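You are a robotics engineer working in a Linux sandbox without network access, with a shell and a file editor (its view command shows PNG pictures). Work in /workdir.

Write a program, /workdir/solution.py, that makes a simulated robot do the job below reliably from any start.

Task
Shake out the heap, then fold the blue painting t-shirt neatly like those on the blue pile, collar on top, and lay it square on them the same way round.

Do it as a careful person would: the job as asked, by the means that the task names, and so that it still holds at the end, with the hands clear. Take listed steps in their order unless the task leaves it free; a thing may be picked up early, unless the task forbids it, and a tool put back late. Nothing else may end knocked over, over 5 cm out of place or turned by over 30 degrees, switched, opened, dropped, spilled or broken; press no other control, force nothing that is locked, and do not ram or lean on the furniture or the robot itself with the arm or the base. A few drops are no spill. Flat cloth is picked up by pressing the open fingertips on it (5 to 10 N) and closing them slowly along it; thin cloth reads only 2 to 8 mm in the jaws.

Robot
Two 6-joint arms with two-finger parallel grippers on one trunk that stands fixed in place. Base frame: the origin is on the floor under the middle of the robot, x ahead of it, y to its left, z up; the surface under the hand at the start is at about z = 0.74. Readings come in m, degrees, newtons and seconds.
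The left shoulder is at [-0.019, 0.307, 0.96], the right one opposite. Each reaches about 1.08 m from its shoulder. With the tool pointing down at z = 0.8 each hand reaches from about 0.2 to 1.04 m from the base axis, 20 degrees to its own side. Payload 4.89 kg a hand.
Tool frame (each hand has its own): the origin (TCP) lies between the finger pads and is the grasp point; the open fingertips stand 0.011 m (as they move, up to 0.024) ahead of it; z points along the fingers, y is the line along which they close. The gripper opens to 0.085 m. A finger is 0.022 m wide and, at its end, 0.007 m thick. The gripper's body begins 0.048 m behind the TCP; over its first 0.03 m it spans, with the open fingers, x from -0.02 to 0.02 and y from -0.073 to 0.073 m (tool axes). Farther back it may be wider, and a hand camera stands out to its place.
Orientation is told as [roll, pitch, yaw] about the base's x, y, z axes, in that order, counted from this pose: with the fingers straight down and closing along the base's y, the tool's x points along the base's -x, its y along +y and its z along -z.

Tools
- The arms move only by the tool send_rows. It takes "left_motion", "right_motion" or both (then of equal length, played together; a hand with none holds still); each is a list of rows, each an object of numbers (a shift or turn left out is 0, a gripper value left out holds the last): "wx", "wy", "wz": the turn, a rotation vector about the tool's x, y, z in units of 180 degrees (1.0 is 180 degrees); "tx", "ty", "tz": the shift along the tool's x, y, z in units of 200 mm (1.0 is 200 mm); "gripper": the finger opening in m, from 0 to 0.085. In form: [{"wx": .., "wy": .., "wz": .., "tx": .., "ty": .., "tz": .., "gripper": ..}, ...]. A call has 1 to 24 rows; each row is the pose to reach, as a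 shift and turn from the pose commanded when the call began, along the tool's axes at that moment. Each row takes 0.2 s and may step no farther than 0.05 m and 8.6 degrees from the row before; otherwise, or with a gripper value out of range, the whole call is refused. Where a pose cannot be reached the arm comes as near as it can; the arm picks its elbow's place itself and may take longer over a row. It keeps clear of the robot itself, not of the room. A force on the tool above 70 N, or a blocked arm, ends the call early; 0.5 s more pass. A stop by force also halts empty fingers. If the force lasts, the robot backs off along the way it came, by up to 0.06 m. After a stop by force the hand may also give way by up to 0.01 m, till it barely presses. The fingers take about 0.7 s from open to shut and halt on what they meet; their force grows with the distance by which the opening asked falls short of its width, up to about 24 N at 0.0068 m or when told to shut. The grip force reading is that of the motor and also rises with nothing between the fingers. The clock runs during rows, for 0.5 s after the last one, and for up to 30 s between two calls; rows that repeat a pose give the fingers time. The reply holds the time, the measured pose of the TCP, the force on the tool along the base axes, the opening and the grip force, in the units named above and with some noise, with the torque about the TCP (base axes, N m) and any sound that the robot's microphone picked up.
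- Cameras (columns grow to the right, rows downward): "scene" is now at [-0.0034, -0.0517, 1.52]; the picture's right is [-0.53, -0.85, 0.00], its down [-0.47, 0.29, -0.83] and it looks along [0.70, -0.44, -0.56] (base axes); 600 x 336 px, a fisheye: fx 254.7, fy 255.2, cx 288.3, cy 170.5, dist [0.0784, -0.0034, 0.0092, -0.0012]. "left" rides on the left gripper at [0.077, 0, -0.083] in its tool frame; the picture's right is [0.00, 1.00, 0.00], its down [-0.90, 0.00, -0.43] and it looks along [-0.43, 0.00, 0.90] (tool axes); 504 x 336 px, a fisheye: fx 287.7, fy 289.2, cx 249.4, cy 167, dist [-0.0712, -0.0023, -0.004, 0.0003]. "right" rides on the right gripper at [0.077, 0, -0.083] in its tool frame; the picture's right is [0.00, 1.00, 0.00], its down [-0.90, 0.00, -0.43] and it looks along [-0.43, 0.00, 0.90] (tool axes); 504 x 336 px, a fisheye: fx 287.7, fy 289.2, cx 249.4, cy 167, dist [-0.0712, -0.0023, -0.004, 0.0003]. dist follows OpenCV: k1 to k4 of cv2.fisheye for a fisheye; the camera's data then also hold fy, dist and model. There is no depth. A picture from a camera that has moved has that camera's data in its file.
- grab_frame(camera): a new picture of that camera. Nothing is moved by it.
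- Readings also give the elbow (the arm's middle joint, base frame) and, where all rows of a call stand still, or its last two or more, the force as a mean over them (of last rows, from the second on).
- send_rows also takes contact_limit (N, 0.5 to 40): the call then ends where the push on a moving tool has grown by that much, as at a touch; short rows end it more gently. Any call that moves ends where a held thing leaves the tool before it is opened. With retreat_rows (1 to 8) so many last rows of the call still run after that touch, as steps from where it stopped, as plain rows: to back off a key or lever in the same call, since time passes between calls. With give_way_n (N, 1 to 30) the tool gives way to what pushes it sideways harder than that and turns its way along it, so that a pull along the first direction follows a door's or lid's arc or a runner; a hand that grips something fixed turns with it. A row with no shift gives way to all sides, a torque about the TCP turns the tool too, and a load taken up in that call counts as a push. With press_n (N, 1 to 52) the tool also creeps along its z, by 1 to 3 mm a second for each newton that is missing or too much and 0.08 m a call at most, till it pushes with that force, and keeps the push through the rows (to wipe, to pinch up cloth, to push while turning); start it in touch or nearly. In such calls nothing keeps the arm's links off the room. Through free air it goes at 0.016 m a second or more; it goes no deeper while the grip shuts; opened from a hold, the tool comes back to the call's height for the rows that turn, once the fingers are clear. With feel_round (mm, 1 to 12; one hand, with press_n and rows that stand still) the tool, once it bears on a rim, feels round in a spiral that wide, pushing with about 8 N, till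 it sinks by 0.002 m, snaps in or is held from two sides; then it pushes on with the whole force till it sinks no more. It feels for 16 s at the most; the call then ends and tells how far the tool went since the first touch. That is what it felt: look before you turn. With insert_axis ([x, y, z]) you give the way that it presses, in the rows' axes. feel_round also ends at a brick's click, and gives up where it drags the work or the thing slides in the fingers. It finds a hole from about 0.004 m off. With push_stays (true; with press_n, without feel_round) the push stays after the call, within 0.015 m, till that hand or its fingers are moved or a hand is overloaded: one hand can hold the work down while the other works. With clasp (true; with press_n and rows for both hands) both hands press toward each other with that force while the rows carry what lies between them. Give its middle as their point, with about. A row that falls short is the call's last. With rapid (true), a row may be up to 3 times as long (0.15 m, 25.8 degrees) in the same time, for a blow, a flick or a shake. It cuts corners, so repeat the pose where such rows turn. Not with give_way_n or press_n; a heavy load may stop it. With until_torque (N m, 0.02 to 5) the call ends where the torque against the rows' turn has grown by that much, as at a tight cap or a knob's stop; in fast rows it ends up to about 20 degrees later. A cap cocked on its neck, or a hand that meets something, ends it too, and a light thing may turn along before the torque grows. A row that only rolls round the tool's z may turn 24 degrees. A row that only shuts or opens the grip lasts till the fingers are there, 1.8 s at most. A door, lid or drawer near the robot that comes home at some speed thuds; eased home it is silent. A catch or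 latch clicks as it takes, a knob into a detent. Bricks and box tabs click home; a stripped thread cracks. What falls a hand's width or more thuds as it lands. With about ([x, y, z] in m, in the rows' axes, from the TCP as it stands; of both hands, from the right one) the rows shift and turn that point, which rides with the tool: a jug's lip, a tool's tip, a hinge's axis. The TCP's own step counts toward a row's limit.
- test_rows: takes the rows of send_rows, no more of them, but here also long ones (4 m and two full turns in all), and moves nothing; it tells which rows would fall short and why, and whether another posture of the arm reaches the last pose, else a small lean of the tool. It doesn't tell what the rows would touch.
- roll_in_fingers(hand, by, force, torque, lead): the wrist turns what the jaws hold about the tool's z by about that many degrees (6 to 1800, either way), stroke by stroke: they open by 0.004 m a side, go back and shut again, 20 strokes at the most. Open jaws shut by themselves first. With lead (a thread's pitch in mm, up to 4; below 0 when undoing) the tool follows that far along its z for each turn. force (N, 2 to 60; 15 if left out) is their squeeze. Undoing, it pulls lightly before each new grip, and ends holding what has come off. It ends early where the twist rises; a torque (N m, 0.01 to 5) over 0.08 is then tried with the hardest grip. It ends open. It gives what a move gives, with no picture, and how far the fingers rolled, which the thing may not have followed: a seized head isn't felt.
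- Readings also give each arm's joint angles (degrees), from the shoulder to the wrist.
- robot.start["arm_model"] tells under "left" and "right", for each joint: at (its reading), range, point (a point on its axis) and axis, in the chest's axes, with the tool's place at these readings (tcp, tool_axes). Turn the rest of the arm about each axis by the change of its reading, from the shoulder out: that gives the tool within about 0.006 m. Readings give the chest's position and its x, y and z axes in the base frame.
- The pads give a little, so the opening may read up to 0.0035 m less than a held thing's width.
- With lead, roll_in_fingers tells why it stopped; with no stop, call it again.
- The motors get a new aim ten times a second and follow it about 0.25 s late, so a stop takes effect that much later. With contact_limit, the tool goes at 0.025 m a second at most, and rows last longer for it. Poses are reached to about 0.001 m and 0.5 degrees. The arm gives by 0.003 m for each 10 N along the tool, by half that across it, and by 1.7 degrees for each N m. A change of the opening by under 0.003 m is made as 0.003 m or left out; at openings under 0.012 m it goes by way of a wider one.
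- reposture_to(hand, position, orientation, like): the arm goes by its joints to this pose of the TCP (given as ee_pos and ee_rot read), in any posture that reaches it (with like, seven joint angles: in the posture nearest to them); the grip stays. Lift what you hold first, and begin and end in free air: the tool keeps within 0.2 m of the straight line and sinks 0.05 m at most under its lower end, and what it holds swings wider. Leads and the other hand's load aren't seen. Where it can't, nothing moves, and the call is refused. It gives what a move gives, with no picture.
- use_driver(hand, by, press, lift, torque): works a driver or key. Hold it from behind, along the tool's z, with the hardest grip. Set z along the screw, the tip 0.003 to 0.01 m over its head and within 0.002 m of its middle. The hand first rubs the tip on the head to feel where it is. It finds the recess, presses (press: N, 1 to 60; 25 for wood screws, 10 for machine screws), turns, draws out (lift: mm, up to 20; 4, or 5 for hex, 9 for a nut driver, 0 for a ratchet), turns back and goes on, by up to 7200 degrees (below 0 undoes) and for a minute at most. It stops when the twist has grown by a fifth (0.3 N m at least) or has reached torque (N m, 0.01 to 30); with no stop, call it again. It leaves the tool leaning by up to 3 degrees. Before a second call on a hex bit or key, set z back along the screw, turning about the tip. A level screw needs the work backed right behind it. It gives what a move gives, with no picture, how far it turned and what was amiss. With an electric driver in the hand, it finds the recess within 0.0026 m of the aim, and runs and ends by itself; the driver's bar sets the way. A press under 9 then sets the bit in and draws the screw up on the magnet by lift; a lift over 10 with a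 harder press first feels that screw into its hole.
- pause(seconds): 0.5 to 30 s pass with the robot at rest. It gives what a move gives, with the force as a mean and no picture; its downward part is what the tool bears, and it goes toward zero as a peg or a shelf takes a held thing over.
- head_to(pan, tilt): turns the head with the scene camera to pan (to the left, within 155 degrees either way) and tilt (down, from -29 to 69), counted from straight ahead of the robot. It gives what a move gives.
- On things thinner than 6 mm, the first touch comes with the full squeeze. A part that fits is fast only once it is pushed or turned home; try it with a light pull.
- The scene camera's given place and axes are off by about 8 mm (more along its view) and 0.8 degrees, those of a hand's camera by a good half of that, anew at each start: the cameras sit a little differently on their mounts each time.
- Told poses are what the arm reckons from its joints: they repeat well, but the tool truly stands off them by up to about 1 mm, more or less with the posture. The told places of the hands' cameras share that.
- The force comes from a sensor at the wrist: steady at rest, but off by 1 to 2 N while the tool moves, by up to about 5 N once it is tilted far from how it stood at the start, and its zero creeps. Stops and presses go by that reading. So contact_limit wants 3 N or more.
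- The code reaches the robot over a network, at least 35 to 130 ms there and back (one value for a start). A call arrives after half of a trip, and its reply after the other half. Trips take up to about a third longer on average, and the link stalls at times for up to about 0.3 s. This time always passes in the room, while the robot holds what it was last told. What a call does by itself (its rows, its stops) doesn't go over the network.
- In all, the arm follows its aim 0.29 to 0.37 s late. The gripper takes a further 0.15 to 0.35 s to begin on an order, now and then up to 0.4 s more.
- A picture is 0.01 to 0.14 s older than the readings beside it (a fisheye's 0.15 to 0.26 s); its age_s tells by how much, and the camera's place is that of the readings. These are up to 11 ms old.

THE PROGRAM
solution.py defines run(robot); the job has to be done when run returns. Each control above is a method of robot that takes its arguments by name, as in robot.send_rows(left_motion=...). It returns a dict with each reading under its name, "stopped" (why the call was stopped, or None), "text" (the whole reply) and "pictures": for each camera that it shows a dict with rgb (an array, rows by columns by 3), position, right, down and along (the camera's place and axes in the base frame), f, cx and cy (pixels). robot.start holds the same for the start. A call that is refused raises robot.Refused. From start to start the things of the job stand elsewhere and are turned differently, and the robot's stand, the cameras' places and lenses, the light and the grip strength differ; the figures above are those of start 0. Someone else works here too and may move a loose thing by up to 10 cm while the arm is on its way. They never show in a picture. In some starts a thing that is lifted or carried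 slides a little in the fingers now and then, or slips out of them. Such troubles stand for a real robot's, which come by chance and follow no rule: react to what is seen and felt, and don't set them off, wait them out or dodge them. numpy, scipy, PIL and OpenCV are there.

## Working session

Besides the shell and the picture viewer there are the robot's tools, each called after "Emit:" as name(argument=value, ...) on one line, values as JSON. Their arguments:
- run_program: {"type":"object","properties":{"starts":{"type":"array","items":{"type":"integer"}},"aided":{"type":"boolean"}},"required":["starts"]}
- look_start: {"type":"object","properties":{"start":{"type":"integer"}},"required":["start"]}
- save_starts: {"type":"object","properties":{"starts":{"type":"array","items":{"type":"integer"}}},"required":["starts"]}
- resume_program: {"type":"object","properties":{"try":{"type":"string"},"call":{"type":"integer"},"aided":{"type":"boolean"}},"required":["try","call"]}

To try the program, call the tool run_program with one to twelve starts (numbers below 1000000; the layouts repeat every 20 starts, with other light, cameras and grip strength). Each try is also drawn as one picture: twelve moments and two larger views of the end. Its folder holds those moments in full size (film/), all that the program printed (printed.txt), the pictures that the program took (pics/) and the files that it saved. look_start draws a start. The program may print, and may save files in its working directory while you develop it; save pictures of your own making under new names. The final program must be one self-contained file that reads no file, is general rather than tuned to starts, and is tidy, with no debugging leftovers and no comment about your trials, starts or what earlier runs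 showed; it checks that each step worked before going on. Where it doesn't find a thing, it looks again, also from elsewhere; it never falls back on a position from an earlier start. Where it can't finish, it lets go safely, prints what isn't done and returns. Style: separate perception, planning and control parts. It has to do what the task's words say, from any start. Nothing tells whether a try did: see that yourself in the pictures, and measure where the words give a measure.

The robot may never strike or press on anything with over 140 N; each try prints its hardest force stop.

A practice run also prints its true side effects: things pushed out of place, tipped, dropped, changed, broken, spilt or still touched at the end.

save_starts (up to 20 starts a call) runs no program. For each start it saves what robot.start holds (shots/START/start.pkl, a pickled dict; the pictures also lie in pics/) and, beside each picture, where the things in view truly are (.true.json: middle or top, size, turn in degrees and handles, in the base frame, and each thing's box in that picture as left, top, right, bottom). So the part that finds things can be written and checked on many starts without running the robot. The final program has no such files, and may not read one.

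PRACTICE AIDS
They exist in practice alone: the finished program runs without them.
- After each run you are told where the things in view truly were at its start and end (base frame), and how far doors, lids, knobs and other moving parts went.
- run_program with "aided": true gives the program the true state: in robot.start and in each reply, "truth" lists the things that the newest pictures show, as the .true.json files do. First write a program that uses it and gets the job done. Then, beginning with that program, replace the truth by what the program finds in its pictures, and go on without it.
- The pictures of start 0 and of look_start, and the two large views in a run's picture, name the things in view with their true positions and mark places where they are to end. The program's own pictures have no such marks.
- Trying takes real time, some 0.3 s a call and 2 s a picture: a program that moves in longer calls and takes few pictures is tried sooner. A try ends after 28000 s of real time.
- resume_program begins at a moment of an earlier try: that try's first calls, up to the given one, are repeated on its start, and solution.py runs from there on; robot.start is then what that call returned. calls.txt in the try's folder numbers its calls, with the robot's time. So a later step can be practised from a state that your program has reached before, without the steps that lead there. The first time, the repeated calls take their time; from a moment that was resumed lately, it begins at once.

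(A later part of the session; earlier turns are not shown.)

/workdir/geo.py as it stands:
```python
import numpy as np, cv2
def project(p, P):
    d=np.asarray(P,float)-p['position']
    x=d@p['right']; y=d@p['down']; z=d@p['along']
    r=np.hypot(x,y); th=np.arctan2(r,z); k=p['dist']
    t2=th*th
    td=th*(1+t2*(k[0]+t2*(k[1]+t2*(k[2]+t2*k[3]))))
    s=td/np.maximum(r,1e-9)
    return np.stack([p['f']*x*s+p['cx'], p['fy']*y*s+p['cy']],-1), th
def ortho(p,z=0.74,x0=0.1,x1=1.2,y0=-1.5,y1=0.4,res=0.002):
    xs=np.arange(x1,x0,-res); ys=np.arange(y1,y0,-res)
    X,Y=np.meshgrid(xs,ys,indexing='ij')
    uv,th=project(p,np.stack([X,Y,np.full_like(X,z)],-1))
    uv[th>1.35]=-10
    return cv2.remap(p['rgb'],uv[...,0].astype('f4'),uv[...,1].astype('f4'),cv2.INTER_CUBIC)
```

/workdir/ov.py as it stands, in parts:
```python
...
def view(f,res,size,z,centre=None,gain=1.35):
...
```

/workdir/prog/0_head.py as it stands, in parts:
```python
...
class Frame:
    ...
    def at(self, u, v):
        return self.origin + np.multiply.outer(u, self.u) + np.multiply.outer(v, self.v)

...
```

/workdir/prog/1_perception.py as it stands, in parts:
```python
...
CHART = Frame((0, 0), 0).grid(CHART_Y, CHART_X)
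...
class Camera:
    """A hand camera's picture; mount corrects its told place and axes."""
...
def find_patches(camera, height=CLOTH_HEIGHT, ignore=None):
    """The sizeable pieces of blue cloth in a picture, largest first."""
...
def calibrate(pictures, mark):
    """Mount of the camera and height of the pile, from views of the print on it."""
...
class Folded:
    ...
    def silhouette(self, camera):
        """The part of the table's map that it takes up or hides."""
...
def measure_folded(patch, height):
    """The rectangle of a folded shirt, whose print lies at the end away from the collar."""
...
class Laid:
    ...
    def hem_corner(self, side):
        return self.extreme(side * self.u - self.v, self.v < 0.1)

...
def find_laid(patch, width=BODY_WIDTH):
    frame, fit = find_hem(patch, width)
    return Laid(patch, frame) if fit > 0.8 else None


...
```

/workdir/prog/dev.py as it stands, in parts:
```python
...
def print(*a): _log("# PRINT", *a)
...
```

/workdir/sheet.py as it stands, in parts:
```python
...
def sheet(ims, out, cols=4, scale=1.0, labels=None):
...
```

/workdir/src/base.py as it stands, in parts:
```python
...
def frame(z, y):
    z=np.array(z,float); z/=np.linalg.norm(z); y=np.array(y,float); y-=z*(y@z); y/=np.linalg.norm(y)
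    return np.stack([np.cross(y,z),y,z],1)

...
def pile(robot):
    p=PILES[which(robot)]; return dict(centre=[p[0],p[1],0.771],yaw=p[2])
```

View /workdir/view/s.png

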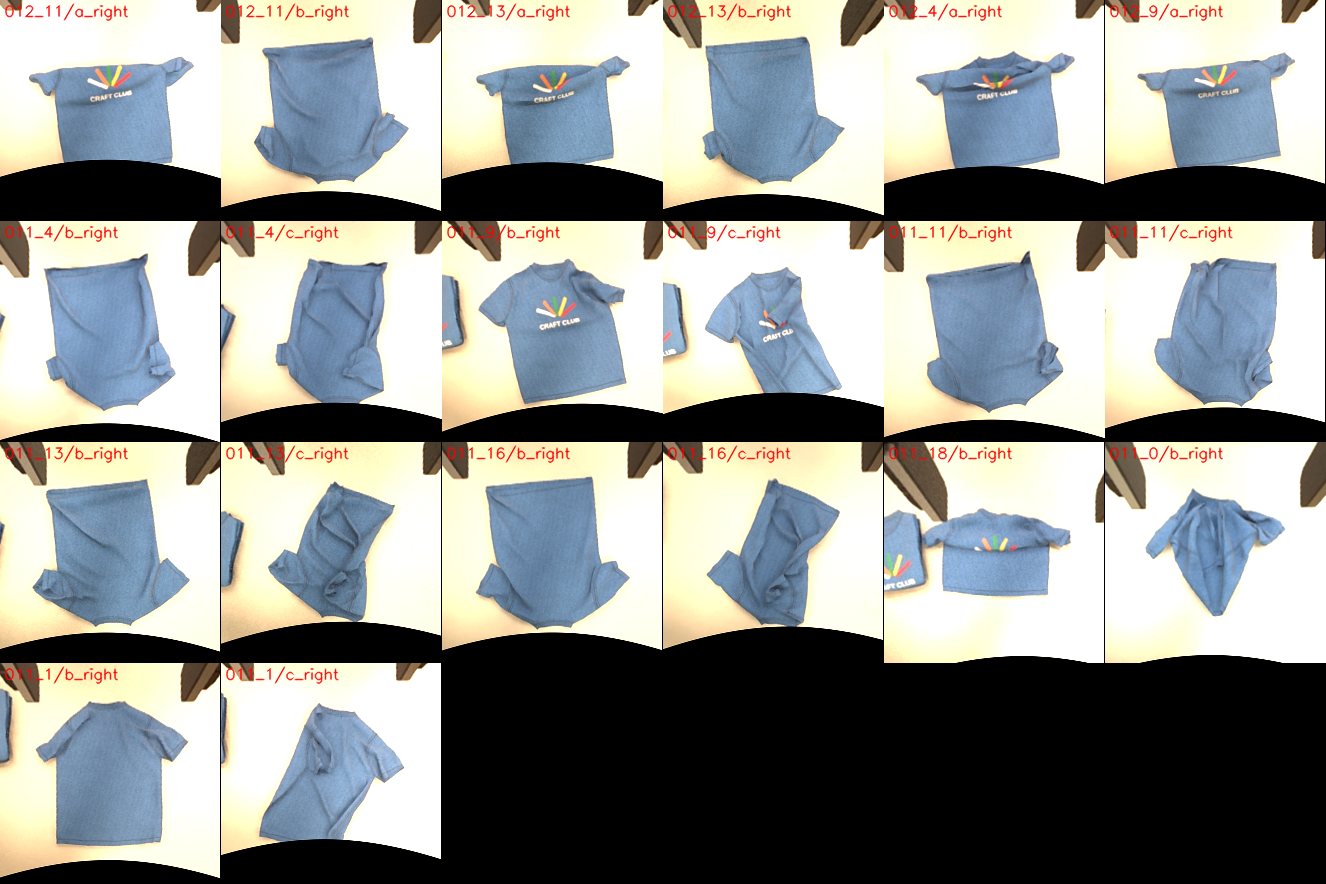

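```bash
cd /workdir && python ov.py 6 0.0022 0.49 0.745 013 3:14,15,16 6:13,14,15 8:15,16,17 4:15,16,17 9:15,16,17 1:16,17,18
```

```text
(no output)
```

View /workdir/view/s.png

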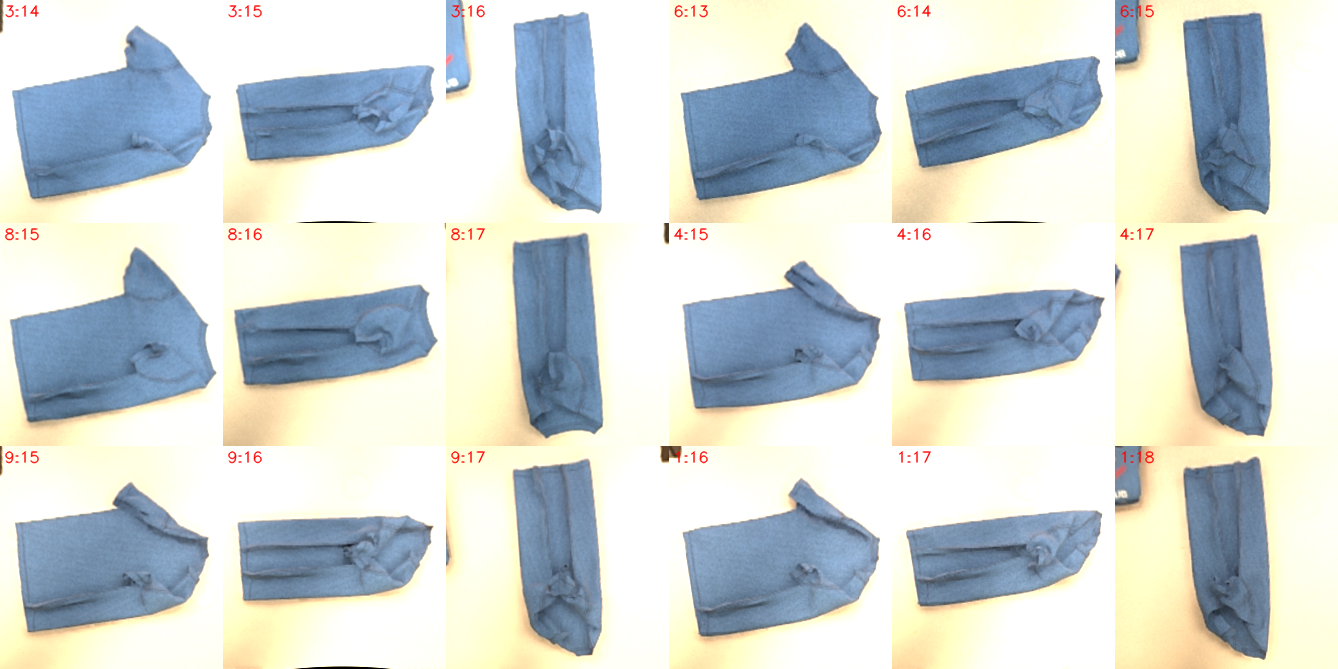

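```bash
cd /workdir && grep -E "pinch " runs/013_start3/log.txt | cut -c1-230 | tail -8; grep -E "pinch/touch_down/go" runs/013_start3/log.txt | cut -c1-230 | tail -2; python - <<'EOF'
import sys; sys.argv=['x']
from ov import *
import cv2
ims=[]
for f in ['runs/013_start3/snap_17.pkl','runs/013_start3/snap_19.pkl','runs/013_start3/snap_21.pkl','runs/013_start1/snap_19.pkl']:
    ims.append(view(f,0.0018,0.56,0.743,centre=(0.58,-0.42)))
sheet(ims,'view/s.png',4)
EOF
```

```text
[97.3s/688] c56 fold_sides/fold/pinch 3 stop: None l: [0.3845, -0.3764, 0.7658] [0.0, -0.1, -81.0] F[0.8, -0.7, 6.9] g0.0032 6.0 r: [0.3904, -0.5942, 0.767] [0.0, -0.1, 99.1] F[0.9, -0.5, 7.4] g0.0047 10.4
[116.6s/852] c64 fold_sides/fold/pinch 3 stop: None l: [0.6478, -0.3164, 0.7667] [0.4, -9.3, -80.0] F[0.1, 0.4, 5.4] g0.0032 33.7 r: [0.7855, -0.5761, 0.7666] [0.0, 0.1, 99.8] F[-1.2, 0.1, 6.4] g0.0029 8.7
[147.4s/1201] c78 fold_in_half/fold/pinch 3 stop: None l: [0.3946, -0.3452, 0.7643] [0.3, -0.2, -87.3] F[-0.1, 0.7, 5.7] g0.0 27.6 r: [0.3994, -0.475, 0.7675] [0.0, 0.4, 92.4] F[1.3, 1.6, 7.3] g0.0036 35.3
[161.0s/1298] c85 flatten/shake_out/pinch 3 stop: None l: [0.7437, -0.3173, 0.7673] [21.9, 16.7, -154.0] F[-0.2, 0.1, 6.5] g0.0 28.4 r: [0.3769, -0.4794, 0.7668] [-0.3, -0.2, 23.2] F[0.8, -0.8, 5.3] g0.0029 35.1
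[174.8s/1374] c92 flatten/shake_out/pinch 3 stop: None l: [0.7482, -0.3186, 0.7672] [22.9, 18.2, -153.7] F[-0.3, 0.1, 6.0] g0.0 24.9 r: [0.3776, -0.4783, 0.7663] [-0.3, -0.1, 22.7] F[0.0, 0.0, 5.8] g0.0032 35.3
[191.9s/1484] c99 flatten/shake_out/pinch 3 stop: None l: [0.7508, -0.3198, 0.7673] [23.8, 18.7, -153.2] F[-0.2, -0.1, 7.0] g0.0 28.3 r: [0.3777, -0.4801, 0.7658] [-0.2, -0.1, 22.7] F[1.1, -1.0, 3.9] g0.0047 9.9
[205.5s/1551] c106 flatten/shake_out/pinch 3 stop: None l: [0.7554, -0.3218, 0.7665] [26.0, 13.6, -155.3] F[-0.3, 0.7, 6.7] g0.0 27.9 r: [0.3778, -0.4788, 0.7658] [-0.1, -0.3, 22.0] F[0.5, 0.1, 6.8] g0.004 34.5
[219.7s/1632] c113 flatten/shake_out/pinch 3 stop: None l: [0.7551, -0.3249, 0.7661] [26.7, 14.1, -155.6] F[-0.1, 0.7, 7.1] g0.0 28.2 r: [0.38, -0.4767, 0.7657] [-0.3, 0.0, 21.2] F[1.4, -0.1, 4.6] g0.0047 34.4
[216.8s/1595] c112 flatten/shake_out/pinch/touch_down/go 4 stop: None l: [0.7521, -0.3228, 0.7723] [26.4, 14.1, -155.6] F[0.8, 0.1, 5.3] g0.0302 0.1 r: [0.3792, -0.477, 0.7665] [0.1, 0.1, 20.8] F[1.3, -0.5, 0.1] g0.0302 0.0
[231.1s/1692] c119 flatten/shake_out/pinch/touch_down/go 4 stop: None l: [0.7535, -0.3246, 0.7717] [27.4, 14.6, -155.4] F[0.7, 0.0, 4.6] g0.0302 0.1 r: [0.379, -0.4766, 0.7662] [0.2, 0.1, 20.7] F[1.0, 0.0, 0.1] g0.0302 0.9
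```

View /workdir/view/s.png

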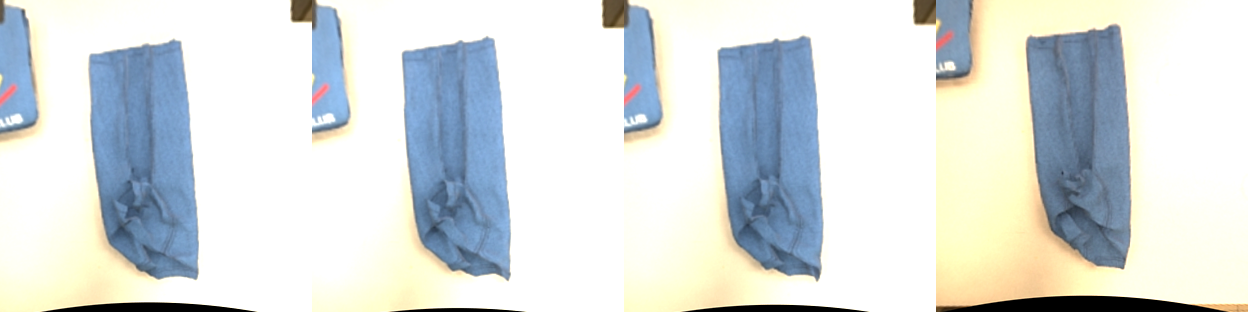

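```bash
cd /workdir && cat > cal.py <<'EOF'
import pickle,glob,sys,numpy as np
src=''.join(open(f).read() for f in ('prog/0_head.py','prog/1_perception.py')); exec(src)
def load(f):
    r=pickle.load(open(f,'rb')); T=r.get('truth'); T=T['things'] if isinstance(T,dict) else T
    return r['pictures']['right'],T
def mount_of(d):
    fs=sorted(glob.glob(d+'/snap_*.pkl')); pics=[load(f)[0] for f in fs[:7]]
    P=find_patches(Camera(pics[0]),0.02); pr=max(P,key=lambda p:p.printed.sum()); mark=CHART[pr.printed].mean(0)
    return calibrate(pics[1:6],mark),pr
if __name__=='__main__':
  for d in sorted(glob.glob(f'runs/{sys.argv[1]}_start*')):
    fs=sorted(glob.glob(d+'/snap_*.pkl')); (mount,h),pr=mount_of(d)
    pic,T=load(fs[6]); cam=Camera(pic,mount); p=min(find_patches(cam,h),key=lambda p:np.linalg.norm(p.centre-pr.centre)); pile=measure_folded(p,h)
    t=max([t for t in T if 'folded' in t['name']],key=lambda t:t['centre'][2])
    out=f"{d[5:]:12} h {h:.3f} pile err {np.round((pile.frame.origin-t['centre'][:2])*1000)} {pile.frame.heading-t['yaw']-90:5.1f} {pile.width:.3f} {pile.length:.3f} |"
    E={0:[],1:[]}
    for f in fs[7:20]:
        pic,T=load(f); s=[t for t in T if 'painting' in t['name']]
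        if not s or pic['position'][2]<1.2: continue
        own=np.array(s[0]['own_corners'])[:2,:2]
        if np.linalg.norm(own[0]-own[1])<0.3: continue
        for i,m in enumerate((np.zeros(6),mount)):
            cam=Camera(pic,m); P=find_patches(cam,ignore=pile.silhouette(cam))
            if not P or not P[0].whole: continue
            L=find_laid(P[0])
            if L is None: continue
            c=np.array([L.frame.at(*L.hem_corner(sd)) for sd in (1,-1)])
            E[i].append([*(c.mean(0)-own.mean(0)),np.linalg.norm(c[0]-c[1])-np.linalg.norm(own[0]-own[1])])
    print(out,*[np.round(np.mean(E[i],0)*1000) if E[i] else None for i in E],len(E[1]))
EOF
python cal.py 013
```

```text
013_start0   h 0.038 pile err [-7.  1.]   1.4 0.174 0.206 | [ 2. -7. -7.] [ 1.  2. -5.] 3
013_start1   h 0.035 pile err [-3.  1.]   0.4 0.174 0.202 | [ 18.  -1. -12.] [ 5. -1. -9.] 3
013_start11  h 0.046 pile err [-6.  2.]   0.6 0.174 0.206 | [-7.  2.  1.] [3. 3. 0.] 5
013_start13  h 0.026 pile err [-5.  1.]  -0.1 0.174 0.204 | [-1. -3. -5.] [-7.  3. -5.] 4
013_start2   h 0.039 pile err [-5. -2.]   0.3 0.174 0.202 | None None 0
013_start3   h 0.035 pile err [-7. -1.]  -0.9 0.174 0.208 | [-1.  1. -4.] [ 1. -1. -3.] 2
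013_start4   h 0.041 pile err [-4.  1.]   1.4 0.174 0.204 | [ 1. -4. -5.] [ 3. -0. -6.] 4
013_start5   h 0.035 pile err [-4. -0.]  -0.3 0.174 0.206 | [  5. -10.  -7.] [ 6. -1. -7.] 5
013_start6   h 0.038 pile err [-6. -1.]   0.5 0.174 0.209 | [-5. -0. -7.] [ 3. -1. -6.] 3
013_start7   h 0.026 pile err [-5.  1.]   0.6 0.176 0.206 | [  1. -10.  -5.] [-6. -5. -4.] 1
013_start8   h 0.034 pile err [-3. -2.]   0.7 0.174 0.204 | [  1.  -3. -10.] [  4.  -5. -11.] 2
013_start9   h 0.028 pile err [-2.  1.]   0.3 0.176 0.204 | [  0.   5. -11.] [ -2.   0. -11.] 4
```

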